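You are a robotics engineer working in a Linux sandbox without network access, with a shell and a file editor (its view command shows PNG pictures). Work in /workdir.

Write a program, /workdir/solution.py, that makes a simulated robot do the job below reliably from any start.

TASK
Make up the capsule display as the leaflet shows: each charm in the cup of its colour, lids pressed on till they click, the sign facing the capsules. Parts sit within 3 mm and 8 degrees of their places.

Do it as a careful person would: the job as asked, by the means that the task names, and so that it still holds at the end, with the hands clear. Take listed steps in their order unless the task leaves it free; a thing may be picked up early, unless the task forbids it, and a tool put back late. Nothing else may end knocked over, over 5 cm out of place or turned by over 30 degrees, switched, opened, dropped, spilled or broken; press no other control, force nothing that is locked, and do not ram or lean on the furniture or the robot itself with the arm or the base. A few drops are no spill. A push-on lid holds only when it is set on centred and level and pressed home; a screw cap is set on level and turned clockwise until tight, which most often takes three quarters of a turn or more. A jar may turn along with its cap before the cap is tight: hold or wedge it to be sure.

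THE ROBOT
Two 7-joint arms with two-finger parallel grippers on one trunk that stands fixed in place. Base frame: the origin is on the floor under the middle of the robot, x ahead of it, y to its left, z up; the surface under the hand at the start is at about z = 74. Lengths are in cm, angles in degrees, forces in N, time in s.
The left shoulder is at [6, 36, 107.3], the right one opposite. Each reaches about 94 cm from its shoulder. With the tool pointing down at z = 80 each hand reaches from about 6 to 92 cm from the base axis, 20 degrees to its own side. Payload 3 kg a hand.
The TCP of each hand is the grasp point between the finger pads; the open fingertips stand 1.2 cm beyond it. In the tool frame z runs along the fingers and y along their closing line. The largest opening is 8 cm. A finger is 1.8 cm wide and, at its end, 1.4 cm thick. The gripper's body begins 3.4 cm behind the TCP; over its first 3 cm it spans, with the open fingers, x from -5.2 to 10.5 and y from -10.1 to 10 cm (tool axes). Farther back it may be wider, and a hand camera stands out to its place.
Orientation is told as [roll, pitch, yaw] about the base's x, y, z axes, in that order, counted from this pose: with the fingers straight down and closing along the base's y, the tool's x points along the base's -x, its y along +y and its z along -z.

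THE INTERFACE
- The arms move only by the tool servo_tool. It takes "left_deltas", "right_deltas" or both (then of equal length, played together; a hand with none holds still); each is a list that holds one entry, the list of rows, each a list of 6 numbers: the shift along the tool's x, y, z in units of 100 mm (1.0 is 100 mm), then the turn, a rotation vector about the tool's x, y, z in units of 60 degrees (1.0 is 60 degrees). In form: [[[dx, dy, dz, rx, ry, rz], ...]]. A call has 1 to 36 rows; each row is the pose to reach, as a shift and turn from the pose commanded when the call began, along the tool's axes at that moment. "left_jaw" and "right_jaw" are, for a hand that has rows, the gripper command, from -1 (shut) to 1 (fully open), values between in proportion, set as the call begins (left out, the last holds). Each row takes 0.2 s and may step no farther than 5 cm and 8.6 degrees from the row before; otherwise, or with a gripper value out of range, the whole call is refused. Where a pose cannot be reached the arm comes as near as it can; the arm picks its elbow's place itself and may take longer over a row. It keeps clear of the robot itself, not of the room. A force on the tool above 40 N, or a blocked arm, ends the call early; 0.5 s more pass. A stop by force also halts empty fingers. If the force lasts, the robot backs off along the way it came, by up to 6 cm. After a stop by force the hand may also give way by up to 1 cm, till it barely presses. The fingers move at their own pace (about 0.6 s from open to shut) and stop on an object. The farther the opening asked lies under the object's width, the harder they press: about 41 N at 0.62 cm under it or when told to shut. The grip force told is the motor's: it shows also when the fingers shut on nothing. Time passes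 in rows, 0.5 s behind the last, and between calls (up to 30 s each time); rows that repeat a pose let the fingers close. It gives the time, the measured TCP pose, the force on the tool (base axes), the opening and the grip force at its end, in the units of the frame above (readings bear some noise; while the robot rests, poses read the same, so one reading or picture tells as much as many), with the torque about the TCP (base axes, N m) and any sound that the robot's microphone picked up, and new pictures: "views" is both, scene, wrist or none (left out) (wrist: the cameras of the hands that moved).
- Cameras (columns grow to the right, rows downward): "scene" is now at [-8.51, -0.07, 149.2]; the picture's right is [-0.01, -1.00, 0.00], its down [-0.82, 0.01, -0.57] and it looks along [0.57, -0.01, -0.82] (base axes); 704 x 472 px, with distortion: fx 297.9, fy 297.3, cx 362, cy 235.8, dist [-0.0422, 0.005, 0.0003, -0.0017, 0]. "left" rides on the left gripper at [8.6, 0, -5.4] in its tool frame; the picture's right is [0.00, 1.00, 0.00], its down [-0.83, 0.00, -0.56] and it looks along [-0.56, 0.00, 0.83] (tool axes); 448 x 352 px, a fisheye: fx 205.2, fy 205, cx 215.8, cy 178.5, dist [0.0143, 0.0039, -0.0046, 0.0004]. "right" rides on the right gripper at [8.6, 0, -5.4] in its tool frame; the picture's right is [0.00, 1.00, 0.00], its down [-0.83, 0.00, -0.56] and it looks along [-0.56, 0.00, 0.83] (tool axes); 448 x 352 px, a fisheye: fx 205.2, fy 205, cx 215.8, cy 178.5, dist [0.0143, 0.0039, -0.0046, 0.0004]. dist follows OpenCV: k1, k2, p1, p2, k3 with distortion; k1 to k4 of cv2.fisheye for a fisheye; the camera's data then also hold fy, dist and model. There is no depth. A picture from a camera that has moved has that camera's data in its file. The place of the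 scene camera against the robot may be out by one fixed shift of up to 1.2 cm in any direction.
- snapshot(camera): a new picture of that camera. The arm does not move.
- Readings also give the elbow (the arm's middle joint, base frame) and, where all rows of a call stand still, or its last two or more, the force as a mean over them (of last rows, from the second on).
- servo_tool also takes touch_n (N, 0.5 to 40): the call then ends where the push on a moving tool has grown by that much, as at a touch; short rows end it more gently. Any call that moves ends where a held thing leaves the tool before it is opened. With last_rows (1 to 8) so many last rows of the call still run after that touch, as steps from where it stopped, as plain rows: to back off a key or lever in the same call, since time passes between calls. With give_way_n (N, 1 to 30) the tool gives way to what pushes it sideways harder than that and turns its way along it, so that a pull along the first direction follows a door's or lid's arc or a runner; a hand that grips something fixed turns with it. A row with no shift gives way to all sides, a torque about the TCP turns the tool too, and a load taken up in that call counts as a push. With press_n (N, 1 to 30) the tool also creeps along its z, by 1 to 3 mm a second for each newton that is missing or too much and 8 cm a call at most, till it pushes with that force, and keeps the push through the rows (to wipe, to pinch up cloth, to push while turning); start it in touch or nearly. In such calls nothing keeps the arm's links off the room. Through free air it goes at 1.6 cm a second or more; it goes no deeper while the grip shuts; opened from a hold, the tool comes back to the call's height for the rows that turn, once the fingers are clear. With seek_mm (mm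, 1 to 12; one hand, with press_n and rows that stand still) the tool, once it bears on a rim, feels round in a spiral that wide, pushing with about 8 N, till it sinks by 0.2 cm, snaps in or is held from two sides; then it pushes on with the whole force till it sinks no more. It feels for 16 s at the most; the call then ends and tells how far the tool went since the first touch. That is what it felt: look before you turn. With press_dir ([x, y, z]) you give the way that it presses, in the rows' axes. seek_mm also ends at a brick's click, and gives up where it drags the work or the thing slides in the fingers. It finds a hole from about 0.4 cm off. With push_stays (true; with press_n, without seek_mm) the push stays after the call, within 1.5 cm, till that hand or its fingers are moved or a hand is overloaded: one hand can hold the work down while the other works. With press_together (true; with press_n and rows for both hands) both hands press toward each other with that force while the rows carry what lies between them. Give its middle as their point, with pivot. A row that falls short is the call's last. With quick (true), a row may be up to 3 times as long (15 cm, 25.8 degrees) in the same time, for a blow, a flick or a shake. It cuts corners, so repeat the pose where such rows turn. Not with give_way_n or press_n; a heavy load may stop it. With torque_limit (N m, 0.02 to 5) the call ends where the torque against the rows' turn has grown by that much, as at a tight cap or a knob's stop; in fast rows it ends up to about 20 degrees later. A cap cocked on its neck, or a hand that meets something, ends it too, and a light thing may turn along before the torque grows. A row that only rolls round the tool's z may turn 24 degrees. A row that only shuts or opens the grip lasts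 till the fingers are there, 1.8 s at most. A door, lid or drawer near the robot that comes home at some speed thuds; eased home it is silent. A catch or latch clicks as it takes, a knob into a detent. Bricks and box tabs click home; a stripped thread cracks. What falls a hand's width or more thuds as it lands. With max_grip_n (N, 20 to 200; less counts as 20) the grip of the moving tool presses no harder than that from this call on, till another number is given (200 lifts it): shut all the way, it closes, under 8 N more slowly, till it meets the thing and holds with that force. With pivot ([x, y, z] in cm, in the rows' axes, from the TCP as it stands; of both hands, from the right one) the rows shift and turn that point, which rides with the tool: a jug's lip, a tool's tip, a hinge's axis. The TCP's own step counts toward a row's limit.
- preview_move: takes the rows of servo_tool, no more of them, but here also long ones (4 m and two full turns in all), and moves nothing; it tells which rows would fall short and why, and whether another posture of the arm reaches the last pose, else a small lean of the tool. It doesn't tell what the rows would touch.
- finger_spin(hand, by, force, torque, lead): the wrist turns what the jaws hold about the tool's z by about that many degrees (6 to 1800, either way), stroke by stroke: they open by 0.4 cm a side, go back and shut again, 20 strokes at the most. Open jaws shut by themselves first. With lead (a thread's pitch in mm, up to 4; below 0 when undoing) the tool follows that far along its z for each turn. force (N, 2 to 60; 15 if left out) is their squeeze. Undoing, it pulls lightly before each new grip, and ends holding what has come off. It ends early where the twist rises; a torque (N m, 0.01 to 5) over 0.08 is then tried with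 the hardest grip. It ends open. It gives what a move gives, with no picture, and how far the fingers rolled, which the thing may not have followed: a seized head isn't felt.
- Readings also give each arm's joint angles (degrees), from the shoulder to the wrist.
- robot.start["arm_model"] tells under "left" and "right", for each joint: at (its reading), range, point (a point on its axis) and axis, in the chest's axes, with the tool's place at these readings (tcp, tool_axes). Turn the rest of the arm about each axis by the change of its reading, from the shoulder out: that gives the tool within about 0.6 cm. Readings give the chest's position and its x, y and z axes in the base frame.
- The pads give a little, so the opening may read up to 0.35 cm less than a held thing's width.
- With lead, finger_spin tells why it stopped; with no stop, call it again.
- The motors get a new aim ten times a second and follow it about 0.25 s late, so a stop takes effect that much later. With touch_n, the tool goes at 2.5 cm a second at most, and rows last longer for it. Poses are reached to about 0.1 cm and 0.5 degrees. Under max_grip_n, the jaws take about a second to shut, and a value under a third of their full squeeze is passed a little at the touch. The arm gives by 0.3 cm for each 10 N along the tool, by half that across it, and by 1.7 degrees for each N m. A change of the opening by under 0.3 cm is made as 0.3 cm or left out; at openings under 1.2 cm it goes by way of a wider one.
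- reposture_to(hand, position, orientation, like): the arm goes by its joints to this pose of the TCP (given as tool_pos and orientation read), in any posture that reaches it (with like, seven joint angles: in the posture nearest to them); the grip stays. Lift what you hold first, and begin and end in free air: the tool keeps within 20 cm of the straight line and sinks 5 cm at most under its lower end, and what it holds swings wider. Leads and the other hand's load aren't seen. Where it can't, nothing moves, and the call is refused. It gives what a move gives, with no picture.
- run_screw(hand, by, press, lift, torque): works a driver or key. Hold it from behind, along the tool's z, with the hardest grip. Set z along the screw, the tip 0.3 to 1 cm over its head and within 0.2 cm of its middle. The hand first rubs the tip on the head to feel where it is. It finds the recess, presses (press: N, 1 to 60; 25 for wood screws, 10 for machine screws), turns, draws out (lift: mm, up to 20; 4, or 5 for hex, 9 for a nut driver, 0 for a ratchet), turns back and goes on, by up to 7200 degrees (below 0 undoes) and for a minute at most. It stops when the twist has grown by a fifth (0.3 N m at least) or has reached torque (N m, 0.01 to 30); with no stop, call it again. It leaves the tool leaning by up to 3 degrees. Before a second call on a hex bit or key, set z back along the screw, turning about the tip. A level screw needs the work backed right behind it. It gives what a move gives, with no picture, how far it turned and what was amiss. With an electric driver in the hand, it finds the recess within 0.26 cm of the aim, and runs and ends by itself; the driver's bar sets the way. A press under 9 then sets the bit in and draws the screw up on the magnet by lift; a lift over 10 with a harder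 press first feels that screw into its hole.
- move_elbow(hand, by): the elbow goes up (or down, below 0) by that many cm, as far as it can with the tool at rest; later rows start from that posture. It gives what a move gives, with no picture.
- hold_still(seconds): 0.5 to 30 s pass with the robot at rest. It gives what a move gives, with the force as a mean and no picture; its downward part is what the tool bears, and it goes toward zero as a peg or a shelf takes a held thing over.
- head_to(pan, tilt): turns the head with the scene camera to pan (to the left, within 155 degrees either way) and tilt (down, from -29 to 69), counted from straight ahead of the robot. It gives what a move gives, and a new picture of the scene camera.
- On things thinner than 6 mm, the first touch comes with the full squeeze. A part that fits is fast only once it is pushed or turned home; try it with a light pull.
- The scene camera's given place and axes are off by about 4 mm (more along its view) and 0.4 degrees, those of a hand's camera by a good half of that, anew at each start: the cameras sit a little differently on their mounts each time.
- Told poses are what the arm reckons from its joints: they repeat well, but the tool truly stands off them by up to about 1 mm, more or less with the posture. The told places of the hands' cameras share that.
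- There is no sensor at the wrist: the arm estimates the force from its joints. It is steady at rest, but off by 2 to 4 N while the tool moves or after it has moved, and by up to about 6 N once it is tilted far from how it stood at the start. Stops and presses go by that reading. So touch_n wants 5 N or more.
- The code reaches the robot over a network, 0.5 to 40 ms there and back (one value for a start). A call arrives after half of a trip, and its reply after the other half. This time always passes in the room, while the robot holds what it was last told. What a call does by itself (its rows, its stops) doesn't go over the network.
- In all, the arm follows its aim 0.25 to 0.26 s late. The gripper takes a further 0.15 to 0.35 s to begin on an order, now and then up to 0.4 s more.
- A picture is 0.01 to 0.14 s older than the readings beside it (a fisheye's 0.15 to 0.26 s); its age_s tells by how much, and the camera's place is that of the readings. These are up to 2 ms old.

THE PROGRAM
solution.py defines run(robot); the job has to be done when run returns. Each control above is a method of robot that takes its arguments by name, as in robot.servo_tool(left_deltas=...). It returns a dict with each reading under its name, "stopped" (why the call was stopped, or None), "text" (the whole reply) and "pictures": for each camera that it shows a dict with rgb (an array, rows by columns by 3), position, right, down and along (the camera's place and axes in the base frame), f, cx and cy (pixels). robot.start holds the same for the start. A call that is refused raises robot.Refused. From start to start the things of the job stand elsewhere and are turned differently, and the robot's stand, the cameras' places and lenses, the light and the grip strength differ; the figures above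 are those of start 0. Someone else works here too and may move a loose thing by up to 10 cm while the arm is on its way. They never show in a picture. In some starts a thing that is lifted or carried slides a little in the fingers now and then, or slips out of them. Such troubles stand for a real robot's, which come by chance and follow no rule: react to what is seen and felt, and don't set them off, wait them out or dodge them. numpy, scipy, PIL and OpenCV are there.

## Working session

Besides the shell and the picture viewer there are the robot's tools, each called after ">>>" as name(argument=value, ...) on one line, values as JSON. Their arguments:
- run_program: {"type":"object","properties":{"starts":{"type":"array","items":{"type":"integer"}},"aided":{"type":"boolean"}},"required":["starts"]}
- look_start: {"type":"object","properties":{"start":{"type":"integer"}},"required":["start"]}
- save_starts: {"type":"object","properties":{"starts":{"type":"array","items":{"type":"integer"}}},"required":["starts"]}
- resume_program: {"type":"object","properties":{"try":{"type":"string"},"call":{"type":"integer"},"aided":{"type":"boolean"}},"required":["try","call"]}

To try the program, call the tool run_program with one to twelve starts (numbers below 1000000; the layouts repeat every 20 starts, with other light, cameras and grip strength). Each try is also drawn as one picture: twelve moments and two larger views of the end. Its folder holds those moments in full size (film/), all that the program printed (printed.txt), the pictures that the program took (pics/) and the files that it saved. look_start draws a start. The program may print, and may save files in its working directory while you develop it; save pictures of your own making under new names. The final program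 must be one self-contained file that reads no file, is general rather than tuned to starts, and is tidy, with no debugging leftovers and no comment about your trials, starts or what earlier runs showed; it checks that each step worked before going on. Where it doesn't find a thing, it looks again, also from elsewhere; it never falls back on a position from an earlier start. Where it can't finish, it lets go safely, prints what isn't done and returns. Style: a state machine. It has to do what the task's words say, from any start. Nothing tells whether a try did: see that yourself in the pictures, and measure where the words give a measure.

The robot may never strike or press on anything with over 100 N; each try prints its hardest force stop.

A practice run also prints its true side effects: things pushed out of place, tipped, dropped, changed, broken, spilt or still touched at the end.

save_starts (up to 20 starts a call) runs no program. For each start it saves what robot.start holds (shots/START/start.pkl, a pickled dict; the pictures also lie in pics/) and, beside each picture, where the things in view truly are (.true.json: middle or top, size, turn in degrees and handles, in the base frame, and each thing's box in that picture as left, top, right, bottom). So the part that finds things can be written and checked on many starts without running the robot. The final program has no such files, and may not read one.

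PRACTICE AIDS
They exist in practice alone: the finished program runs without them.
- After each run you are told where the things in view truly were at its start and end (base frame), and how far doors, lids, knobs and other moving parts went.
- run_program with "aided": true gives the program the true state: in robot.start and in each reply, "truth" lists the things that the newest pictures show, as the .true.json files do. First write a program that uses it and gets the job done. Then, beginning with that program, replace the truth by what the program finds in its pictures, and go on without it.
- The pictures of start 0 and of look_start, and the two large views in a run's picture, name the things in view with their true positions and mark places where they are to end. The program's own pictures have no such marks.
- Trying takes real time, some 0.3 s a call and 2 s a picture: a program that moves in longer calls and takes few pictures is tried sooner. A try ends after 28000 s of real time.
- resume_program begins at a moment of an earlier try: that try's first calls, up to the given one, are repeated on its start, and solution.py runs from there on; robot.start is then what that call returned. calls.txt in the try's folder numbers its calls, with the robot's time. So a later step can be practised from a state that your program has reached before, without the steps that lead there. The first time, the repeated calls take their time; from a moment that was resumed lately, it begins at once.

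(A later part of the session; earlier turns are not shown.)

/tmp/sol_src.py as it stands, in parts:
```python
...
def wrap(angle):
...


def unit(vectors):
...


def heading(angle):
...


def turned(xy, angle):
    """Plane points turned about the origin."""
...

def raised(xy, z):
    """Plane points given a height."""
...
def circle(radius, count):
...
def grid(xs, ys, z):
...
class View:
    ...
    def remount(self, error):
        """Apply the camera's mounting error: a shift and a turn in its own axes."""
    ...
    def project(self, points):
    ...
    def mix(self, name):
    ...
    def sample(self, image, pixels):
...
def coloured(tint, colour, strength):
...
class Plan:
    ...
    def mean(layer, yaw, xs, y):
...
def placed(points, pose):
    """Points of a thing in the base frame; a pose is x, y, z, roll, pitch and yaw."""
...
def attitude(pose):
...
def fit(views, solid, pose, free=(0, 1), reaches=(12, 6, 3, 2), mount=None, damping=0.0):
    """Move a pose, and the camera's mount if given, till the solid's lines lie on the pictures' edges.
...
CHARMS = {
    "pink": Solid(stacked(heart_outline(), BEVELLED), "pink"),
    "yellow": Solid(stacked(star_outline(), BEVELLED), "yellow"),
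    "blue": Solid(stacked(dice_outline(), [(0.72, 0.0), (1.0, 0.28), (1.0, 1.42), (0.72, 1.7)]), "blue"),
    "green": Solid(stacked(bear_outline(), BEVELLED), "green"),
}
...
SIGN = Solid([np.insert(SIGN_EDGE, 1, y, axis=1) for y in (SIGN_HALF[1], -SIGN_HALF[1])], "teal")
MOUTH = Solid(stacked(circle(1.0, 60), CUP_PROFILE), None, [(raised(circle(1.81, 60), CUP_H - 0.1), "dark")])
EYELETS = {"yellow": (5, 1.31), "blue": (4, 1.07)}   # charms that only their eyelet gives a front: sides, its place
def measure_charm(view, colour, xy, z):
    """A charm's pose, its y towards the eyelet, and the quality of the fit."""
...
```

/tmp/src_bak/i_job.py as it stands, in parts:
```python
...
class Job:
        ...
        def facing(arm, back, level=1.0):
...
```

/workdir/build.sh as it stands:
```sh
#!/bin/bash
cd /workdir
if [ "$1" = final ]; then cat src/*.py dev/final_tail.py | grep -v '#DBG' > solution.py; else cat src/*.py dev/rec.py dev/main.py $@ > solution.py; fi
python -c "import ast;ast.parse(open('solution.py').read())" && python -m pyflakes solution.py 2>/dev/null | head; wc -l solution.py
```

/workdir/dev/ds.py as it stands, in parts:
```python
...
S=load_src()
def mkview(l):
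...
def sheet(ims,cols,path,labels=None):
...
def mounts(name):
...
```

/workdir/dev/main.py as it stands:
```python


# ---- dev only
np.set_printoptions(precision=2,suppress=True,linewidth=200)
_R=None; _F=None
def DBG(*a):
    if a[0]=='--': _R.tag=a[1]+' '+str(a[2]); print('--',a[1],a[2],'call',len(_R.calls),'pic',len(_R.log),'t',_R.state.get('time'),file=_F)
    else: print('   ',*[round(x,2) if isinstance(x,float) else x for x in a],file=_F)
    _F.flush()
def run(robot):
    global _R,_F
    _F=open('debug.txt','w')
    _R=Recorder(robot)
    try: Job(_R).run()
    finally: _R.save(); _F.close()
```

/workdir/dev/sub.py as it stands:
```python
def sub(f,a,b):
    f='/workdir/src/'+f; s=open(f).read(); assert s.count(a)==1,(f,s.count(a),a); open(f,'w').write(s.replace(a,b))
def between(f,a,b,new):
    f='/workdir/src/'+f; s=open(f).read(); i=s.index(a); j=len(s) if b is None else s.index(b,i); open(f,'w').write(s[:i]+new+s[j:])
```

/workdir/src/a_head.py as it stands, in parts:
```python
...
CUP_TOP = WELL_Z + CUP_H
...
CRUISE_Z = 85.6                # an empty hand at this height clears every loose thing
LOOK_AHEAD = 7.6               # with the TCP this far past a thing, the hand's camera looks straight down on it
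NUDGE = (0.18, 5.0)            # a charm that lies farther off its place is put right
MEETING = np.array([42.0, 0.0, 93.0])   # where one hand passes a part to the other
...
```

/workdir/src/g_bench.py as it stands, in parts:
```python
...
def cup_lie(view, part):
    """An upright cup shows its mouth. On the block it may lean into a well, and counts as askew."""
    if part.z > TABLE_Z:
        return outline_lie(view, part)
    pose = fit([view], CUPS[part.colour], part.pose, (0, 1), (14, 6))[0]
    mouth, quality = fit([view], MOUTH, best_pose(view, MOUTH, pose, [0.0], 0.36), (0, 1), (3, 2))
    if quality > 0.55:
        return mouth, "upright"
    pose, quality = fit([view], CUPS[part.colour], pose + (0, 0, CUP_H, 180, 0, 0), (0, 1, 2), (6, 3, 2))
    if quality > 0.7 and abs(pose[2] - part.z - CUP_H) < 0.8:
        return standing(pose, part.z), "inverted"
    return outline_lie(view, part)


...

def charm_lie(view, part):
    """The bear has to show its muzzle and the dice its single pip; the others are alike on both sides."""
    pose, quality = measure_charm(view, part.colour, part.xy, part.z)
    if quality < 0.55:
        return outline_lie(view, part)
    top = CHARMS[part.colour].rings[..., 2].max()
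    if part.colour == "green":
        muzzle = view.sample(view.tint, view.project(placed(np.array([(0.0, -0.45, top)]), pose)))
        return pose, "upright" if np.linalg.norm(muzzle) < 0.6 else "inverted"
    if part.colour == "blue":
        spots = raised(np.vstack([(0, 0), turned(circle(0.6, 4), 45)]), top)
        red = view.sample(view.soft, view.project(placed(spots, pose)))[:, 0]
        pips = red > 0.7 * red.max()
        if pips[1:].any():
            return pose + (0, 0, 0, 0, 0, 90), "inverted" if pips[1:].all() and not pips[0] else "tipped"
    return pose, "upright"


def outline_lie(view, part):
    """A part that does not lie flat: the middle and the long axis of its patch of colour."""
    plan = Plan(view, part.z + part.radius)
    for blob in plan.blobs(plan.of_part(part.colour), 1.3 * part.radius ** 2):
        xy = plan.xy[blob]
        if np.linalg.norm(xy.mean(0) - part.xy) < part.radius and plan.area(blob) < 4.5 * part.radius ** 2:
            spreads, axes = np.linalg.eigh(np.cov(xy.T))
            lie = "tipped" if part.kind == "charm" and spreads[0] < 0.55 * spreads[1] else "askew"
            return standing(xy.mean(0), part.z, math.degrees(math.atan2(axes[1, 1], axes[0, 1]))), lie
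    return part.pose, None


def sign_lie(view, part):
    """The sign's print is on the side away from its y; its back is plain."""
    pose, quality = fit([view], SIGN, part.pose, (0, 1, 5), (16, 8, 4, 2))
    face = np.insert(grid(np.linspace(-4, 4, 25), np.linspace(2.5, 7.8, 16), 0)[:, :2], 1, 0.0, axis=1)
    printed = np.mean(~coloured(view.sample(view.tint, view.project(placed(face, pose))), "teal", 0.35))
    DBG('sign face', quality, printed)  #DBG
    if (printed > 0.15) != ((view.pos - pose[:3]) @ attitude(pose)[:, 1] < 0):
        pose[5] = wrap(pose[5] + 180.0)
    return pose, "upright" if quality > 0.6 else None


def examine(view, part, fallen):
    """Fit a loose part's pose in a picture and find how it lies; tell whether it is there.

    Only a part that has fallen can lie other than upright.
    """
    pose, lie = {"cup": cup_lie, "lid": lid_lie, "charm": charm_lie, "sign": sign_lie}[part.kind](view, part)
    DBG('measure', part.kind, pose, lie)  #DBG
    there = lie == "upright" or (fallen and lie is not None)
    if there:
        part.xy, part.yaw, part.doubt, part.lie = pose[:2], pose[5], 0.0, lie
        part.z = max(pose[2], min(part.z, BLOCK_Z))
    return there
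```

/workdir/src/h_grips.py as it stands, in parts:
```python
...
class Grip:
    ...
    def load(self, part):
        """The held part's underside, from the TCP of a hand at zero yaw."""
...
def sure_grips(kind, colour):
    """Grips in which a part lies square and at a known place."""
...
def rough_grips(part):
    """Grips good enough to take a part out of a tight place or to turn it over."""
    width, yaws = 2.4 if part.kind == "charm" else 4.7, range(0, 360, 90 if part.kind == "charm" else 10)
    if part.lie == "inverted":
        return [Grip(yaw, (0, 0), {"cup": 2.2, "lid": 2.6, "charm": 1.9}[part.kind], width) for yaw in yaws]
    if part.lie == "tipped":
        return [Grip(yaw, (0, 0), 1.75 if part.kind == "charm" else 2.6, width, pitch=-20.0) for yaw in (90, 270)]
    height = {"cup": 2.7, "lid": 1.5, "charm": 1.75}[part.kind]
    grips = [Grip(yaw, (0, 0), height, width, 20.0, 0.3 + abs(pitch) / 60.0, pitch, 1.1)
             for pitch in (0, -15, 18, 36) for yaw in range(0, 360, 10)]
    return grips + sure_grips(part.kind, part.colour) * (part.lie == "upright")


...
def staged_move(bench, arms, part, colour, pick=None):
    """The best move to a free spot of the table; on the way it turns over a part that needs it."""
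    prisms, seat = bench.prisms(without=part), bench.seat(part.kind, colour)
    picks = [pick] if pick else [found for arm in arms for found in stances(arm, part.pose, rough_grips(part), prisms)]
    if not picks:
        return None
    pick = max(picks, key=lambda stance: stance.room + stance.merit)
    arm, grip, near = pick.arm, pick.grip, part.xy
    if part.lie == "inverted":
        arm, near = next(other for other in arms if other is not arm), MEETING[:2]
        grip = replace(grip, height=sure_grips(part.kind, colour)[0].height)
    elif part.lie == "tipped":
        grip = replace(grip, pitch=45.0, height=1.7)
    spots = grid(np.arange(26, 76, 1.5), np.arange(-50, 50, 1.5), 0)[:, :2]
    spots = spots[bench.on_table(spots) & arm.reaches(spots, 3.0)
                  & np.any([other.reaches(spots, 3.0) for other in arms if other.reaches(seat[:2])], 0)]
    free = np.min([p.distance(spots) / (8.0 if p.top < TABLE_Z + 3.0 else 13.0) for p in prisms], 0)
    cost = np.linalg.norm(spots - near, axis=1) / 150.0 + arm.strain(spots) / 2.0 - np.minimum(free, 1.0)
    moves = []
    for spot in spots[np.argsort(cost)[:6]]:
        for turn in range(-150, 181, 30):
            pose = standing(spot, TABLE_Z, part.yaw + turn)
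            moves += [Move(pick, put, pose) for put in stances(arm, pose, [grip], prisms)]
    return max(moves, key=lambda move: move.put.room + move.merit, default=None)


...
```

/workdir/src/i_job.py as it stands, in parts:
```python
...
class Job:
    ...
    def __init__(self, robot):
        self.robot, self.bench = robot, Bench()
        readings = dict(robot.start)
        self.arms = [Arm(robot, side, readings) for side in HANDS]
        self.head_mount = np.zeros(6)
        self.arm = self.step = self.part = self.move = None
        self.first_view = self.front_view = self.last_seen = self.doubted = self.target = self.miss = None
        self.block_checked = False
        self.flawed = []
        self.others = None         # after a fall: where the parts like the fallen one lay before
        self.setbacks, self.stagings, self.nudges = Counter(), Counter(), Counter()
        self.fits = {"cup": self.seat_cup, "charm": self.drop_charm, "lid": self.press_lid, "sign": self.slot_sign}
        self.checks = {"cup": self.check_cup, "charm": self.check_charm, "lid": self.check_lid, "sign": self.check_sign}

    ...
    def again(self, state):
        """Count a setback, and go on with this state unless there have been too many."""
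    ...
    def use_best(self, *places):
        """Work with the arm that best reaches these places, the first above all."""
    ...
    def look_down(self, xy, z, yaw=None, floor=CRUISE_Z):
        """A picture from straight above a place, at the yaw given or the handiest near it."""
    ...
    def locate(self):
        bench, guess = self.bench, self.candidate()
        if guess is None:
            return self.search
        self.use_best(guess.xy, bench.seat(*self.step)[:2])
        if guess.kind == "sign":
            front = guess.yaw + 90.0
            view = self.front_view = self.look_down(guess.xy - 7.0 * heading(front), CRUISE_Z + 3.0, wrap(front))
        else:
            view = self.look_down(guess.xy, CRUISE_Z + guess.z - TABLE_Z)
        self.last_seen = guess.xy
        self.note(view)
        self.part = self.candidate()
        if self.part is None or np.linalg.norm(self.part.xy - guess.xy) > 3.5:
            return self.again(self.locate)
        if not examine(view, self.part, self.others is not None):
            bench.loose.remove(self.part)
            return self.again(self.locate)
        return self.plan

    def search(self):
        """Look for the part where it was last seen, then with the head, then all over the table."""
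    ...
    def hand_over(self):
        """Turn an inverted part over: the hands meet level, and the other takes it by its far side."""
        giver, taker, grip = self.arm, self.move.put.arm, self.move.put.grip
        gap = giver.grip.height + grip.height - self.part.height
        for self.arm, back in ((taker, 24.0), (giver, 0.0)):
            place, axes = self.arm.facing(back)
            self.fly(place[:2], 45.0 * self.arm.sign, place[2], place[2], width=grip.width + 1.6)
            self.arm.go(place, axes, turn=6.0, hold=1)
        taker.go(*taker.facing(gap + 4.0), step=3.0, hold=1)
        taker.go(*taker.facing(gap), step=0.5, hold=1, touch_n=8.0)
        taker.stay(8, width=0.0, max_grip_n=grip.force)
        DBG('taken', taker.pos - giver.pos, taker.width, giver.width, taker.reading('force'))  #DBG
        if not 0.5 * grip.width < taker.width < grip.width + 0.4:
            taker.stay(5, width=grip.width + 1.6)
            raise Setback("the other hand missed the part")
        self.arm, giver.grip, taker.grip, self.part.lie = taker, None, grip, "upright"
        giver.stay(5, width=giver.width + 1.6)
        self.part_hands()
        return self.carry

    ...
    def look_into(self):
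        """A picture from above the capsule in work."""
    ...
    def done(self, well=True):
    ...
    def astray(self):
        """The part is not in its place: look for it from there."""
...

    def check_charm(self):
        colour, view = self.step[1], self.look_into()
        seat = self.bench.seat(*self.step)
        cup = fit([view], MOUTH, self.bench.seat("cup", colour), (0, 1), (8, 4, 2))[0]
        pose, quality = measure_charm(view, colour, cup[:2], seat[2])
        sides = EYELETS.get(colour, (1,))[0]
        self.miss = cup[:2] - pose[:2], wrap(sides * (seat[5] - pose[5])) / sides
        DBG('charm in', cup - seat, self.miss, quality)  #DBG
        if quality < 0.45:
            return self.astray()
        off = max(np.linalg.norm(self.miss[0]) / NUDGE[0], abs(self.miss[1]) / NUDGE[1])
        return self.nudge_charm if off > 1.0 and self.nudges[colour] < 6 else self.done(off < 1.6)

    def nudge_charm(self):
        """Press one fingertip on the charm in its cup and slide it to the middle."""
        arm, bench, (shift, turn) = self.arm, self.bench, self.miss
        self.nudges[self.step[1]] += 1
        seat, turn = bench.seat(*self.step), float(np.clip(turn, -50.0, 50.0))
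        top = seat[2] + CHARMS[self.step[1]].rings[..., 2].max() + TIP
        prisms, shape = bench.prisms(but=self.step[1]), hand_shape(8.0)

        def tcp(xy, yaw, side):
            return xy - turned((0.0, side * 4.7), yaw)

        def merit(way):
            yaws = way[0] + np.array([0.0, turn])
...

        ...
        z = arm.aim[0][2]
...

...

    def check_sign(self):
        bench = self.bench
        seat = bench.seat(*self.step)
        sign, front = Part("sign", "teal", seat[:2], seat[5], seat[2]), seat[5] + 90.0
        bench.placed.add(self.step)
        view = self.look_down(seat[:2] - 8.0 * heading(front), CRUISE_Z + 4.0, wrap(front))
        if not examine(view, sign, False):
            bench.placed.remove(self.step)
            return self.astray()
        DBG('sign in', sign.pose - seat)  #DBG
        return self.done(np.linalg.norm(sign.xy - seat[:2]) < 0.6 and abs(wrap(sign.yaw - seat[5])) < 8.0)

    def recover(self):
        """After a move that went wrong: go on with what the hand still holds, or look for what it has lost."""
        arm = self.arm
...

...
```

View /workdir/v/a.png

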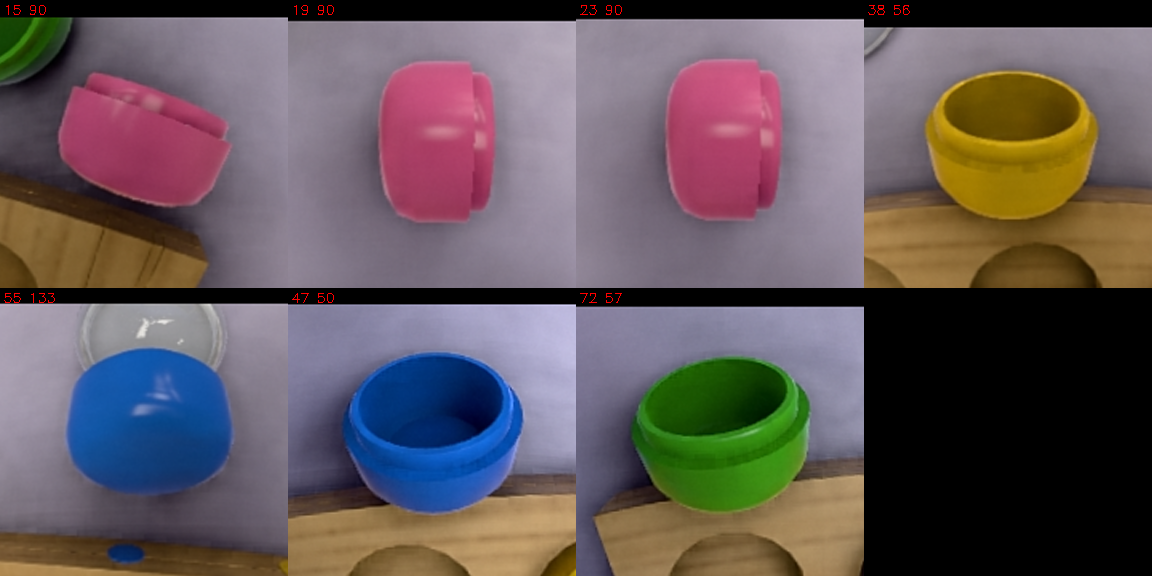

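```bash
cd /workdir/dev; cat > /tmp/ed.py <<'E'
from sub import *
f='g_bench.py'
between(f,'def charm_lie(','def outline_lie','''def face_lie(view, colour, pose):
    """How a flat charm lies: the bear has to show its muzzle and the dice its single pip."""
    top = CHARMS[colour].rings[..., 2].max()
    if colour == "green":
        muzzle = view.sample(view.tint, view.project(placed(np.array([(0.0, -0.45, top)]), pose)))
        return "upright" if np.linalg.norm(muzzle) < 0.6 else "inverted"
    if colour == "blue":
        spots = raised([(x, y) for x in (0.0, -0.42, 0.42) for y in (0.0, -0.42, 0.42)], top)
        red = view.sample(view.soft, view.project(placed(spots, pose)))[:, 0]
        return {0: "upright", 6: "inverted"}.get(np.sum(red[1:] > 0.7 * red.max()), "tipped")
    return "upright"


def charm_lie(view, part):
    """A charm's pose and lie. A tipped dice is to be rolled about its eyelet."""
    pose, quality = measure_charm(view, part.colour, part.xy, part.z)
    if quality < 0.55:
        return outline_lie(view, part)
    lie = face_lie(view, part.colour, pose)
    return pose + (0, 0, 0, 0, 0, 90 * (lie == "tipped")), lie


def heap_in(view, cup):
    """The way from a cup's middle to what stands highest in it, and so is brightest."""
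    xy = np.vstack([circle(radius, 24) for radius in (0.6, 0.9, 1.2, 1.5)])
    light = view.sample(view.mix("bright"), view.project(raised(cup[:2] + xy, CUP_TOP - 0.3)))
    return unit(xy[light >= np.percentile(light, 75)].mean(0))


''')
sub(f,'''"tipped" if part.kind == "charm" and spreads[0] < 0.55 * spreads[1] else "askew"''','''"tipped" if spreads[0] < 0.6 * spreads[1] else "askew"''')
sub(f,'''On the block it may lean into a well, and counts as askew."""''','''On the block it may lean into a well, and does not count as upright."""''')
between(f,'def sign_lie(','def examine','''def faces_front(view, pose):
    """Whether a sign at this pose has its print on the side away from its y; its back is plain."""
    face = np.insert(grid(np.linspace(-4, 4, 25), np.linspace(2.5, 7.8, 16), 0)[:, :2], 1, 0.0, axis=1)
    printed = np.mean(~coloured(view.sample(view.tint, view.project(placed(face, pose))), "teal", 0.35))
    return (printed > 0.15) == ((view.pos - pose[:3]) @ attitude(pose)[:, 1] < 0)


def sign_lie(view, part):
    pose, quality = fit([view], SIGN, part.pose, (0, 1, 5), (16, 8, 4, 2))
    DBG('sign fit', quality)  #DBG
    if not faces_front(view, pose):
        pose[5] = wrap(pose[5] + 180.0)
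    return pose, "upright" if quality > 0.5 else None


''')
f='h_grips.py'
sub(f,'"lid": 2.6, "charm": 1.9}','"lid": 3.25, "charm": 1.9}')
sub(f,'replace(grip, height=sure_grips(part.kind, colour)[0].height)','replace(grip, height=HAND_GAP + part.height - grip.height)')
sub('a_head.py','''SAG = {''','''HAND_GAP = 2.5                 # between the TCPs as they meet
SAG = {''')
sub('a_head.py','NUDGE = (0.18, 5.0) ','NUDGE = (0.15, 4.5) ')
f='i_job.py'
sub(f,'''        gap = giver.grip.height + grip.height - self.part.height
''','')
sub(f,'taker.facing(gap + 4.0)','taker.facing(HAND_GAP + 4.0)')
sub(f,'taker.facing(gap)','taker.facing(HAND_GAP)')
between(f,'    def check_charm(self):','    def nudge_charm','''    def check_charm(self):
        """Measure the charm in its cup. One that is not flat there, nor to be found elsewhere, stands on edge."""
        colour, view = self.step[1], self.look_into()
        seat = self.bench.seat(*self.step)
        cup = fit([view], MOUTH, self.bench.seat("cup", colour), (0, 1), (8, 4, 2))[0]
        pose, quality = measure_charm(view, colour, cup[:2], seat[2])
        sides = EYELETS.get(colour, (1,))[0]
        self.miss = (cup + seat)[:2] / 2 - pose[:2], wrap(sides * (seat[5] - pose[5])) / sides
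        DBG('charm in', (cup - seat)[:2], *self.miss, quality, face_lie(view, colour, pose))  #DBG
        if quality < 0.5:
            if self.step not in self.searched:
                return self.astray()
            self.miss = -heap_in(view, cup), 0.0
        off = max(np.linalg.norm(self.miss[0]) / NUDGE[0], abs(self.miss[1]) / NUDGE[1])
        if off > 1.0 and self.nudges[colour] < 8:
            return self.nudge_charm
        return self.done(off < 1.7 and face_lie(view, colour, pose) == "upright")

''')
sub(f,'''                return self.again(self.locate)
        return self.finish
''','''                return self.again(self.locate)
        self.searched.add(self.step)
        if self.step[0] == "charm" and self.others is not None:
            self.use_best(bench.seat(*self.step)[:2])
            return self.check_charm
        return self.finish
''')
sub(f,'''        self.flawed = []
''','''        self.flawed, self.searched = [], set()
''')
between(f,'    def check_sign(self):','    def recover','''    def check_sign(self):
        bench = self.bench
        seat = bench.seat(*self.step)
        front = seat[5] + 90.0
        bench.placed.add(self.step)
        view = self.look_down(seat[:2] - 8.0 * heading(front), CRUISE_Z + 4.0, wrap(front))
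        pose, quality = fit([view], SIGN, seat, (0, 1, 3), (12, 6, 3, 2))
        DBG('sign in', pose - seat, quality)  #DBG
        if quality > 0.4:
            return self.done(np.linalg.norm(pose[:2] - seat[:2]) < 0.8 and faces_front(view, pose))
        bench.placed.remove(self.step)
        return self.astray()

''')
E
PYTHONPATH=. python /tmp/ed.py; cat > t_face.py <<'E'
from ds import *
import collections; out=collections.Counter()
for w,col in(('dice','blue'),('bear','green')):
  for f in sorted(glob.glob('/workdir/runs/01[2-7]*/log.pkl')):
    name=f.split('/')[-2]; log=pickle.load(open(f,'rb')); M=mounts(name)
    for k,l in enumerate(log):
        if l['cam']=='scene' or not re.match(f"(locate|approach|check_charm) \\('charm', '{col}",l['tag']): continue
        for t in l['truth'] or []:
            if w in t['name'] and np.linalg.norm(np.array(t['centre'][:2])-l['pic']['position'][:2])<2:
                v=mkview(l).remount(M[l['cam']]); p,q=S.measure_charm(v,col,np.array(t['centre'][:2]),t['foot_top_z'][0])
                out[w,l['tag'][:6],t['tilt'],S.face_lie(v,col,p)]+=1
for k in sorted(out): print(k,out[k])
E
python t_face.py
```

```text
('bear', 'approa', 0, 'upright') 37
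('bear', 'approa', 90, 'inverted') 1
('bear', 'approa', 180, 'inverted') 1
('bear', 'check_', 0, 'upright') 19
('bear', 'locate', 0, 'upright') 44
('bear', 'locate', 90, 'inverted') 1
('bear', 'locate', 180, 'inverted') 1
('dice', 'approa', 0, 'upright') 15
('dice', 'approa', 90, 'tipped') 6
('dice', 'approa', 180, 'tipped') 2
('dice', 'check_', 0, 'upright') 13
('dice', 'locate', 0, 'upright') 15
('dice', 'locate', 90, 'tipped') 7
('dice', 'locate', 180, 'inverted') 1
('dice', 'locate', 180, 'tipped') 1
```

```bash
cd /workdir/dev; cat > /tmp/t.py <<'E'
from ds import *
np.set_printoptions(precision=2,suppress=True,linewidth=200)
ims=[]
for f in sorted(glob.glob('/workdir/runs/01[2-7]*/log.pkl')):
    name=f.split('/')[-2]; log=pickle.load(open(f,'rb')); M=mounts(name)
    for k,l in enumerate(log):
        if l['cam']=='scene' or not re.match(f"(locate|approach) \\('charm', 'blue",l['tag']): continue
        for t in l['truth'] or []:
            if 'dice' in t['name'] and t['tilt']>5 and np.linalg.norm(np.array(t['centre'][:2])-l['pic']['position'][:2])<2:
                v=mkview(l).remount(M[l['cam']]); p,q=S.measure_charm(v,'blue',np.array(t['centre'][:2]),74)
                xy=np.moveaxis(np.mgrid[-1.2:1.2:0.0125,-1.2:1.2:0.0125],0,-1)
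                ims.append(v.sample(v.rgb,v.project(S.placed(S.raised(xy,1.7),p))))
                for a in(-.42,0,.42):
                    for b in(-.42,0,.42): cv2.circle(ims[-1],(int(96+a*80),int(96+b*80)),1,(255,0,0),-1)
sheet(ims,6,'/workdir/v/a.png')
E
PYTHONPATH=. python /tmp/t.py
```

```text
Traceback (most recent call last):
  File "/tmp/t.py", line 1, in <module>
    from ds import *
  File "/workdir/dev/ds.py", line 2, in <module>
    import numpy as np, cv2
ModuleNotFoundError: No module named 'cv2'
```

View /workdir/v/a.png

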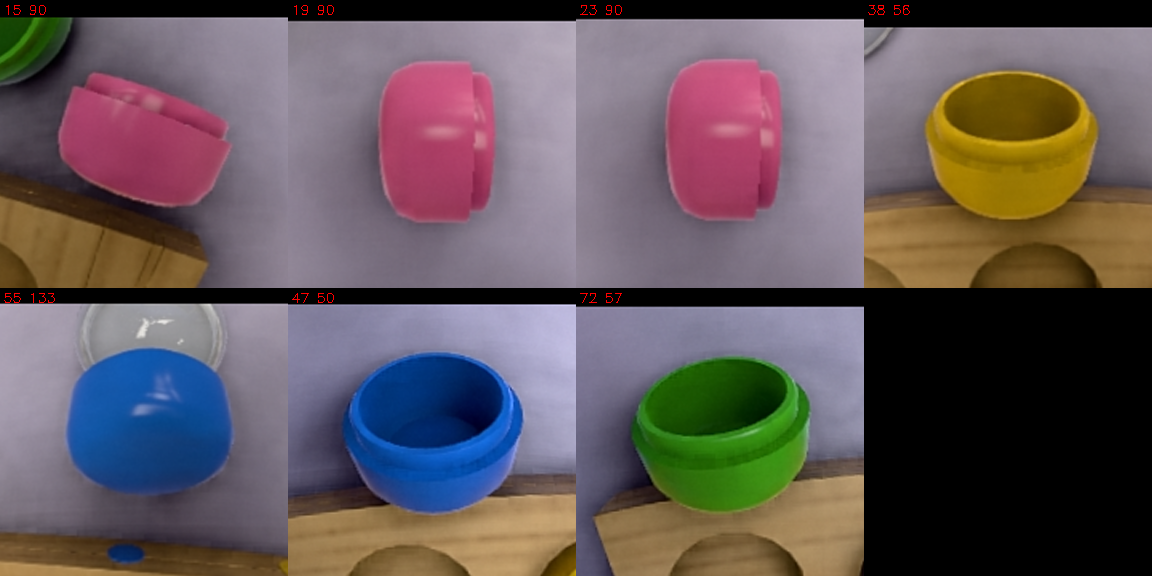

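```bash
cd /workdir/dev; cp /tmp/t.py t_tmp.py; python t_tmp.py
```

```text
(no output)
```

View /workdir/v/a.png

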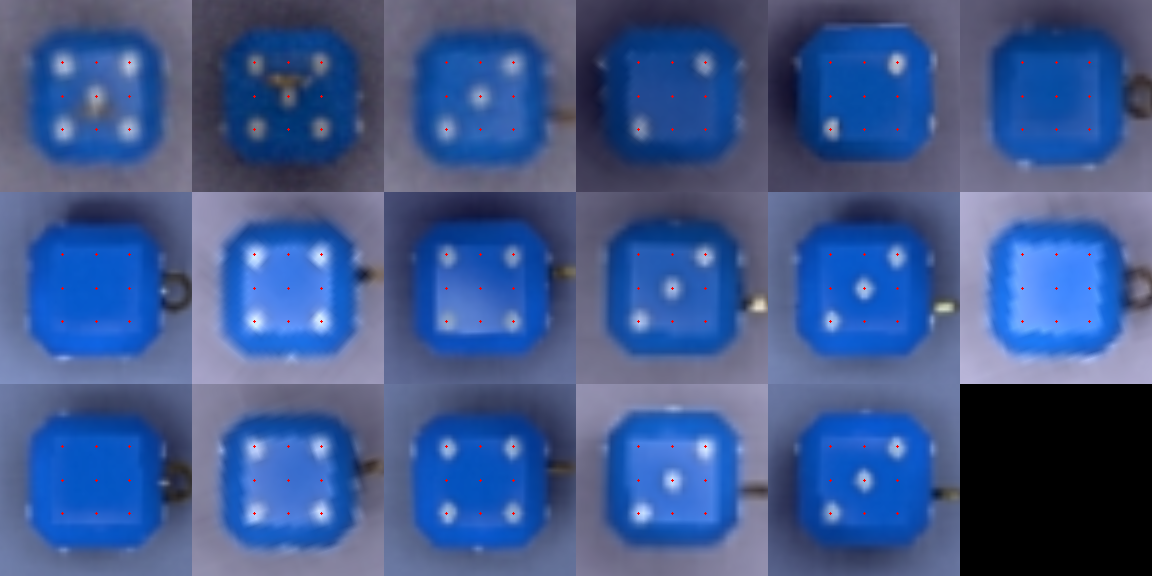

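```bash
cd /workdir/dev; cat > ed.py <<'E'
from sub import *
between('g_bench.py','''        spots = raised([(x, y)''','''    return "upright"


def charm_lie''','''        spots = np.vstack([(0, 0), turned(circle(0.6, 4), 45)])[:, None] + np.vstack([(0, 0), circle(0.22, 6)])
        red, _, blue = view.sample(view.soft, view.project(placed(raised(spots, top), pose))).T
        pips = red[0] - red[1:].mean(0) > 0.08 * blue.mean()
        DBG('pips', (red[0] - red[1:].mean(0)) / blue.mean())  #DBG
        return "tipped" if pips[1:].sum() > 1 else "upright" if pips[0] else "inverted"
''')
sub('g_bench.py','and the dice its single pip."""','and the dice its single pip, not its blank."""')
E
python ed.py; sed -i 's/^import collections; out=collections.Counter()/import collections; out=collections.Counter(); D=[]; S.DBG=lambda *a: D.append(a[1])/' t_face.py; echo 'D=np.sort(np.ravel(D)); print(D[D<.08][-6:].round(2),D[D>=.08][:6].round(2))' >> t_face.py; python t_face.py | grep -v bear; cd ..; ./build.sh
```

```text
('dice', 'approa', 0, 'tipped') 11
('dice', 'approa', 0, 'upright') 4
('dice', 'approa', 90, 'tipped') 6
('dice', 'approa', 180, 'inverted') 1
('dice', 'approa', 180, 'tipped') 1
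('dice', 'check_', 0, 'tipped') 11
('dice', 'check_', 0, 'upright') 2
('dice', 'locate', 0, 'tipped') 6
('dice', 'locate', 0, 'upright') 9
('dice', 'locate', 90, 'tipped') 7
('dice', 'locate', 180, 'inverted') 1
('dice', 'locate', 180, 'tipped') 1
[0.08 0.08 0.08 0.08 0.08 0.08] [0.08 0.08 0.08 0.08 0.08 0.08]
1864 solution.py
```

>>> run_program(starts=[4,6,10,11,16,18], aided=true)

```text
start 4: the program ran to its end; ended at 898 s after 460 calls; force stops 0; side effects: none; picture: runs/018_start4/film.png
truly, at the start (base frame, cm): capsule display block middle [49.5, 1.0, 75.2], turned -90.0 degrees; capsule cup middle [36.1, 25.4, 75.3], turned -170.0 degrees; heart charm middle [46.9, 18.5, 74.6], turned 83.0 degrees; capsule cup middle [32.1, 15.8, 75.3], turned -152.0 degrees; star charm middle [58.4, -12.7, 74.6], turned -135.0 degrees; capsule cup middle [35.1, 34.7, 75.3], turned -86.0 degrees; dice charm middle [51.9, -16.5, 74.8], turned -151.0 degrees; capsule cup middle [46.2, 28.8, 75.3], turned -138.0 degrees; bear charm middle [52.5, 21.2, 74.6], turned 14.0 degrees; capsule sign middle [54.6, -24.4, 78.8], turned -85.0 degrees; capsule lid middle [33.5, -6.0, 75.3], turned -14.0 degrees; capsule lid middle [34.8, -18.5, 75.3], turned -158.0 degrees; capsule lid middle [35.2, -28.6, 75.3], turned -113.0 degrees; capsule lid middle [55.4, -34.9, 75.3], turned -174.0 degrees; sign rest middle [54.6, -24.4, 75.1], turned -85.0 degrees; leaflet middle [76.4, -9.1, 87.3], turned -78.0 degrees
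truly, at the end (base frame, cm): capsule display block middle [49.5, 1.0, 75.2], turned -90.0 degrees; capsule cup middle [47.8, 11.3, 76.7], turned -171.0 degrees; heart charm middle [47.6, 11.2, 76.4], turned -91.0 degrees; capsule cup middle [47.8, 4.4, 76.7], turned -152.0 degrees; star charm middle [47.9, 4.3, 76.4], turned -90.0 degrees; capsule cup middle [47.7, -2.4, 76.7], turned -86.0 degrees; dice charm middle [36.3, 21.7, 74.8], turned 56.0 degrees; capsule cup middle [47.8, -9.1, 76.7], turned -139.0 degrees; bear charm middle [52.5, 21.2, 74.6], turned 14.0 degrees; capsule sign middle [54.6, -24.4, 78.8], turned -85.0 degrees; capsule lid middle [33.5, -6.0, 75.3], turned -14.0 degrees; capsule lid middle [34.8, -18.5, 75.3], turned -158.0 degrees; capsule lid middle [35.2, -28.6, 75.3], turned -113.0 degrees; capsule lid middle [55.4, -34.9, 75.3], turned -174.0 degrees; letter bead middle [39.9, 55.4, 75.6], turned -95.0 degrees; flower bead middle [39.9, 50.8, 75.4], turned -90.0 degrees
Not done: blue charm, green charm, pink lid, yellow lid, blue lid, green lid, teal sign

start 6: the program ran to its end; ended at 685 s after 352 calls; force stops 0; side effects: none; picture: runs/018_start6/film.png
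truly, at the start (base frame, cm): capsule display block middle [64.0, -10.6, 75.2], turned 100.0 degrees; capsule cup middle [59.5, 22.8, 75.3], turned -8.0 degrees; heart charm middle [49.1, -4.2, 74.6], turned 65.0 degrees; capsule cup middle [48.4, -13.2, 75.3], turned -107.0 degrees; star charm middle [74.5, 8.2, 74.6], turned -37.0 degrees; capsule cup middle [38.8, 5.1, 75.3], turned 124.0 degrees; dice charm middle [52.1, -39.5, 74.8], turned 151.0 degrees; capsule cup middle [37.9, 24.2, 75.3], turned -9.0 degrees; bear charm middle [53.1, 5.6, 74.6], turned 166.0 degrees; capsule sign middle [67.5, -35.4, 78.8], turned -69.0 degrees; capsule lid middle [48.8, -21.3, 75.3], turned 73.0 degrees; capsule lid middle [40.1, -22.4, 75.3], turned -63.0 degrees; capsule lid middle [54.9, -31.3, 75.3], turned -69.0 degrees; capsule lid middle [42.5, -30.8, 75.3], turned -84.0 degrees; sign rest middle [67.5, -35.4, 75.1], turned -69.0 degrees; leaflet middle [84.1, -17.5, 87.3], turned -91.0 degrees
truly, at the end (base frame, cm): capsule display block middle [64.0, -10.6, 75.2], turned 100.0 degrees; capsule cup middle [67.8, -20.4, 76.7], turned -8.0 degrees; heart charm middle [67.8, -20.4, 76.4], turned 98.0 degrees; capsule cup middle [66.5, -13.6, 76.7], turned -96.0 degrees; star charm middle [66.4, -13.6, 76.4], turned 102.0 degrees; capsule cup middle [65.3, -6.9, 76.7], turned 118.0 degrees; dice charm middle [65.4, -6.9, 76.6], turned 101.0 degrees; capsule cup middle [64.0, -0.2, 76.7], turned -8.0 degrees; bear charm middle [64.0, -0.1, 76.4], turned 100.0 degrees; capsule sign middle [60.3, -11.2, 79.6], turned 100.0 degrees; capsule lid middle [67.8, -20.4, 78.9], turned 61.0 degrees; capsule lid middle [65.3, -6.9, 78.9], turned -63.0 degrees; capsule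 lid middle [66.5, -13.6, 78.9], turned -66.0 degrees; capsule lid middle [64.0, -0.2, 78.9], turned -84.0 degrees; letter bead middle [49.9, 45.4, 75.6], turned -95.0 degrees; flower bead middle [49.9, 40.8, 75.4], turned -90.0 degrees
The display is made up.

start 10: the program ran to its end; ended at 627 s after 286 calls; force stops 0; side effects: none; picture: runs/018_start10/film.png
truly, at the start (base frame, cm): capsule display block middle [47.1, -1.8, 75.2], turned 92.0 degrees; capsule cup middle [35.7, 28.8, 75.3], turned 101.0 degrees; heart charm middle [57.9, 7.3, 74.6], turned 94.0 degrees; capsule cup middle [33.0, 16.6, 75.3], turned -15.0 degrees; star charm middle [34.2, -14.0, 74.6], turned -69.0 degrees; capsule cup middle [24.1, 11.6, 75.3], turned -47.0 degrees; dice charm middle [43.2, -31.9, 74.8], turned 169.0 degrees; capsule cup middle [53.8, 23.2, 75.3], turned -147.0 degrees; bear charm middle [42.4, 27.7, 74.6], turned -144.0 degrees; capsule sign middle [42.6, -23.9, 78.8], turned -82.0 degrees; capsule lid middle [25.4, -3.1, 75.3], turned -96.0 degrees; capsule lid middle [32.2, 5.1, 75.3], turned -78.0 degrees; capsule lid middle [32.6, -3.8, 75.3], turned 88.0 degrees; capsule lid middle [33.2, -36.6, 75.3], turned 69.0 degrees; sign rest middle [42.6, -23.9, 75.1], turned -82.0 degrees; cracked bead middle [51.1, 36.6, 75.6], turned -95.0 degrees
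truly, at the end (base frame, cm): capsule display block middle [47.1, -1.8, 75.2], turned 92.0 degrees; capsule cup middle [49.1, -11.8, 76.7], turned 74.0 degrees; heart charm middle [49.2, -11.8, 76.4], turned 91.0 degrees; capsule cup middle [49.2, -5.1, 76.7], turned -13.0 degrees; star charm middle [49.0, -5.0, 76.4], turned 91.0 degrees; capsule cup middle [48.8, 1.7, 76.7], turned -45.0 degrees; dice charm middle [54.5, -38.1, 74.8], turned 168.0 degrees; capsule cup middle [48.6, 8.5, 76.7], turned -145.0 degrees; bear charm middle [42.4, 27.7, 74.6], turned -144.0 degrees; capsule sign middle [42.6, -23.9, 78.8], turned -82.0 degrees; capsule lid middle [25.4, -3.1, 75.3], turned -96.0 degrees; capsule lid middle [32.2, 5.1, 75.3], turned -78.0 degrees; capsule lid middle [32.6, -3.8, 75.3], turned 88.0 degrees; capsule lid middle [33.2, -36.6, 75.3], turned 69.0 degrees; letter bead middle [39.9, 50.4, 75.6], turned -95.0 degrees; spare bead middle [45.5, 50.4, 75.6], turned -89.0 degrees
Not done: blue charm, green charm, pink lid, yellow lid, blue lid, green lid, teal sign

start 11: the program ran to its end; ended at 364 s after 206 calls; force stops 0; side effects: none; picture: runs/018_start11/film.png
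truly, at the start (base frame, cm): capsule display block middle [54.4, 11.0, 75.2], turned 90.0 degrees; capsule cup middle [49.2, 33.3, 75.3], turned -85.0 degrees; heart charm middle [42.5, 6.2, 74.6], turned -43.0 degrees; capsule cup middle [35.5, 5.4, 75.3], turned -86.0 degrees; star charm middle [30.8, -9.5, 74.6], turned 114.0 degrees; capsule cup middle [31.7, 12.8, 75.3], turned 126.0 degrees; dice charm middle [42.0, -1.2, 74.8], turned -76.0 degrees; capsule cup middle [39.8, 23.9, 75.3], turned -113.0 degrees; bear charm middle [33.1, 41.0, 74.6], turned 82.0 degrees; capsule sign middle [48.4, -18.3, 78.8], turned -85.0 degrees; capsule lid middle [28.6, -23.5, 75.3], turned 121.0 degrees; capsule lid middle [66.2, -25.3, 75.3], turned -96.0 degrees; capsule lid middle [38.3, -12.2, 75.3], turned 158.0 degrees; capsule lid middle [37.1, -24.4, 75.3], turned 59.0 degrees; sign rest middle [48.4, -18.3, 75.1], turned -85.0 degrees; leaflet middle [74.8, 11.5, 87.3], turned -86.0 degrees
truly, at the end (base frame, cm): capsule display block middle [54.4, 11.0, 75.2], turned 90.0 degrees; capsule cup middle [56.3, 0.8, 76.7], turned -83.0 degrees; heart charm middle [56.2, 0.9, 76.4], turned 92.0 degrees; capsule cup middle [56.3, 7.6, 76.7], turned -105.0 degrees; star charm middle [56.2, 7.6, 76.4], turned 90.0 degrees; capsule cup middle [56.2, 14.3, 76.7], turned 126.0 degrees; dice charm middle [42.0, -1.2, 74.8], turned -76.0 degrees; capsule cup middle [56.2, 21.2, 76.7], turned -113.0 degrees; bear charm middle [33.1, 41.0, 74.6], turned 82.0 degrees; capsule sign middle [48.4, -18.3, 78.8], turned -85.0 degrees; capsule lid middle [28.6, -23.5, 75.3], turned 121.0 degrees; capsule lid middle [66.2, -25.3, 75.3], turned -96.0 degrees; capsule lid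 middle [38.3, -12.2, 75.3], turned 158.0 degrees; capsule lid middle [37.1, -24.4, 75.3], turned 59.0 degrees; screw-on key ring middle [39.9, 46.5, 77.0], turned -90.0 degrees; star bead middle [40.0, 51.2, 75.4], turned -90.0 degrees
Not done: blue charm, green charm, pink lid, yellow lid, blue lid, green lid, teal sign

start 16: the program ran to its end; ended at 1029 s after 563 calls; force stops 0; side effects: none; picture: runs/018_start16/film.png
truly, at the start (base frame, cm): capsule display block middle [56.7, 12.4, 75.2], turned 89.0 degrees; capsule cup middle [31.7, 17.3, 75.3], turned 0.0 degrees; heart charm middle [40.9, 18.2, 74.6], turned 2.0 degrees; capsule cup middle [34.2, 25.6, 75.3], turned 96.0 degrees; star charm middle [52.7, -6.7, 74.6], turned 101.0 degrees; capsule cup middle [34.9, -8.6, 75.3], turned -172.0 degrees; dice charm middle [64.1, -14.9, 74.8], turned 145.0 degrees; capsule cup middle [33.8, 42.1, 75.3], turned -112.0 degrees; bear charm middle [42.7, 38.0, 74.6], turned -151.0 degrees; capsule sign middle [57.1, -17.2, 78.8], turned -73.0 degrees; capsule lid middle [40.1, 6.9, 75.3], turned 119.0 degrees; capsule lid middle [33.1, -25.1, 75.3], turned 54.0 degrees; capsule lid middle [41.9, -16.4, 75.3], turned -81.0 degrees; capsule lid middle [44.5, -4.0, 75.3], turned 73.0 degrees; bead cluster keyring middle [94.9, -40.0, 104.3], turned -96.0 degrees; sign rest middle [57.1, -17.2, 75.1], turned -73.0 degrees
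truly, at the end (base frame, cm): capsule display block middle [56.7, 12.4, 75.2], turned 89.0 degrees; capsule cup middle [58.4, 2.2, 76.7], turned -1.0 degrees; heart charm middle [58.5, 2.2, 76.4], turned 90.0 degrees; capsule cup middle [58.6, 9.1, 76.7], turned 96.0 degrees; star charm middle [58.4, 9.0, 76.4], turned 90.0 degrees; capsule cup middle [58.6, 15.9, 76.7], turned -172.0 degrees; dice charm middle [32.0, -8.1, 74.8], turned -6.0 degrees; capsule cup middle [58.6, 22.7, 76.7], turned -112.0 degrees; bear charm middle [42.7, 38.0, 74.6], turned -151.0 degrees; capsule sign middle [57.1, -17.2, 78.8], turned -73.0 degrees; capsule lid middle [40.1, 6.9, 75.3], turned 119.0 degrees; capsule lid middle [33.1, -25.1, 75.3], turned 54.0 degrees; capsule lid middle [41.9, -16.4, 75.3], turned -81.0 degrees; capsule lid middle [44.5, -4.0, 75.3], turned 73.0 degrees; screw-on key ring middle [44.9, 46.5, 77.0], turned -90.0 degrees; star bead middle [45.0, 51.2, 75.4], turned -90.0 degrees
Not done: blue charm, green charm, pink lid, yellow lid, blue lid, green lid, teal sign

start 18: the program ran to its end; ended at 735 s after 391 calls; force stops 0; side effects: none; picture: runs/018_start18/film.png
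truly, at the start (base frame, cm): capsule display block middle [64.3, -12.7, 75.2], turned -22.0 degrees; capsule cup middle [56.9, 16.1, 75.3], turned -3.0 degrees; heart charm middle [75.4, -26.8, 74.6], turned -159.0 degrees; capsule cup middle [50.4, 32.8, 75.3], turned 73.0 degrees; star charm middle [51.2, 16.1, 74.6], turned -116.0 degrees; capsule cup middle [49.4, 8.3, 75.3], turned 128.0 degrees; dice charm middle [50.5, 1.9, 74.8], turned -111.0 degrees; capsule cup middle [63.7, 5.1, 75.3], turned -131.0 degrees; bear charm middle [69.8, 12.1, 74.6], turned -95.0 degrees; capsule sign middle [74.8, -34.6, 78.8], turned -54.0 degrees; capsule lid middle [49.4, -39.3, 75.3], turned -81.0 degrees; capsule lid middle [64.0, -30.2, 75.3], turned 121.0 degrees; capsule lid middle [55.8, -30.2, 75.3], turned -139.0 degrees; capsule lid middle [47.7, -31.4, 75.3], turned -163.0 degrees; screw-on key ring middle [59.9, 31.5, 77.0], turned -90.0 degrees; star bead middle [60.0, 36.2, 75.4], turned -90.0 degrees
truly, at the end (base frame, cm): capsule display block middle [64.3, -12.6, 75.2], turned -22.0 degrees; capsule cup middle [54.4, -10.3, 76.7], turned -5.0 degrees; capsule cup middle [60.6, -12.9, 76.7], turned 73.0 degrees; capsule cup middle [66.9, -15.5, 76.7], turned 135.0 degrees; dice charm middle [67.3, -15.8, 76.6], turned -23.0 degrees; capsule cup middle [73.2, -18.1, 76.7], turned -132.0 degrees; bear charm middle [73.1, -18.2, 76.4], turned -18.0 degrees; capsule sign middle [65.9, -9.1, 79.6], turned -22.0 degrees; capsule lid middle [66.9, -15.5, 78.9], turned -75.0 degrees; capsule lid middle [60.6, -12.9, 78.9], turned 119.0 degrees; capsule lid middle [54.4, -10.3, 78.9], turned -159.0 degrees; capsule lid middle [73.2, -18.1, 78.9], turned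 -166.0 degrees; letter bead middle [59.9, 45.4, 75.6], turned -95.0 degrees; flower bead middle [59.9, 40.8, 75.4], turned -90.0 degrees; star bead middle [60.0, 36.2, 75.4], turned -90.0 degrees; spare bead middle [65.5, 45.4, 75.6], turned -89.0 degrees
Not done: blue charm
```

```bash
cd /workdir/dev; cat > t_face.py <<'E'
from ds import *
np.set_printoptions(precision=2,suppress=True,linewidth=200)
fn='/tmp/dice.pkl'
if not os.path.exists(fn):
  R=[]
  for f in sorted(glob.glob('/workdir/runs/01[2-8]*/log.pkl')):
    name=f.split('/')[-2]; log=pickle.load(open(f,'rb')); M=mounts(name); n=0
    for k,l in enumerate(log):
        if l['cam']=='scene' or not re.match(f"(locate|approach|check_charm) \\('charm', 'blue",l['tag']): continue
        for t in l['truth'] or []:
            if 'dice' in t['name'] and np.linalg.norm(np.array(t['centre'][:2])-l['pic']['position'][:2])<2 and (n<8 or 'check' in l['tag'] or t['tilt']>5):
                n+=1; v=mkview(l).remount(M[l['cam']]); p,q=S.measure_charm(v,'blue',np.array(t['centre'][:2]),t['foot_top_z'][0])
                xy=np.moveaxis(np.mgrid[-1:1.001:0.02,-1:1.001:0.02],0,-1)
                R.append((f'{name}:{k}',l['tag'][:5],t['tilt'],q,v.sample(v.soft,v.project(S.placed(S.raised(xy,1.7),p)))))
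  pickle.dump(R,open(fn,'wb'))
R=pickle.load(open(fn,'rb'))
def at(im,xy): c=np.rint((xy+1)/0.02).astype(int); return im[c[...,0],c[...,1]]
out={}
for n,tag,tilt,q,im in R:
    if q<0.55: continue
    spots=np.vstack([(0,0),S.turned(S.circle(0.6,4),45)])
    red=at(im,spots)[:,0]; ring=at(im,spots[:,None]+S.circle(0.22,8))[...,0]; blue=at(im,spots)[:,2].mean()
    c=(red-np.percentile(ring,90,axis=1))/blue
    out.setdefault(tilt,[]).append([c[0],np.sort(c[1:])[-2]])
for k,v in sorted(out.items()):
    v=np.array(v); print(k,len(v),'centre',np.sort(v[:,0])[:4],np.sort(v[:,0])[-3:],'2nd corner',np.sort(v[:,1])[:4],np.sort(v[:,1])[-3:])
E
python t_face.py; sed -n "/drop_charm ('charm', 'blue')/,/choose/p" ../runs/018_start18/debug.txt | grep -E "charm in|nudge |charm down" | cut -c1-130
```

```text
0 82 centre [0.26 0.28 0.28 0.29] [0.86 0.86 0.89] 2nd corner [-0.1  -0.05 -0.03 -0.03] [0.06 0.06 0.07]
90 49 centre [-0.13 -0.12 -0.1  -0.1 ] [0.54 0.6  0.63] 2nd corner [0.15 0.16 0.17 0.17] [0.63 0.66 0.67]
180 18 centre [-0.14 -0.11 -0.1  -0.08] [-0.03 -0.01 -0.  ] 2nd corner [-0.05 -0.05 -0.04 -0.03] [0.03 0.03 0.04]
    charm down [-0.03  0.03  0.  ] False [2.0, 0.3, 0.6]
    charm in [0.08 0.06] [-0.04  0.05] -0.11 0.98 tipped
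```

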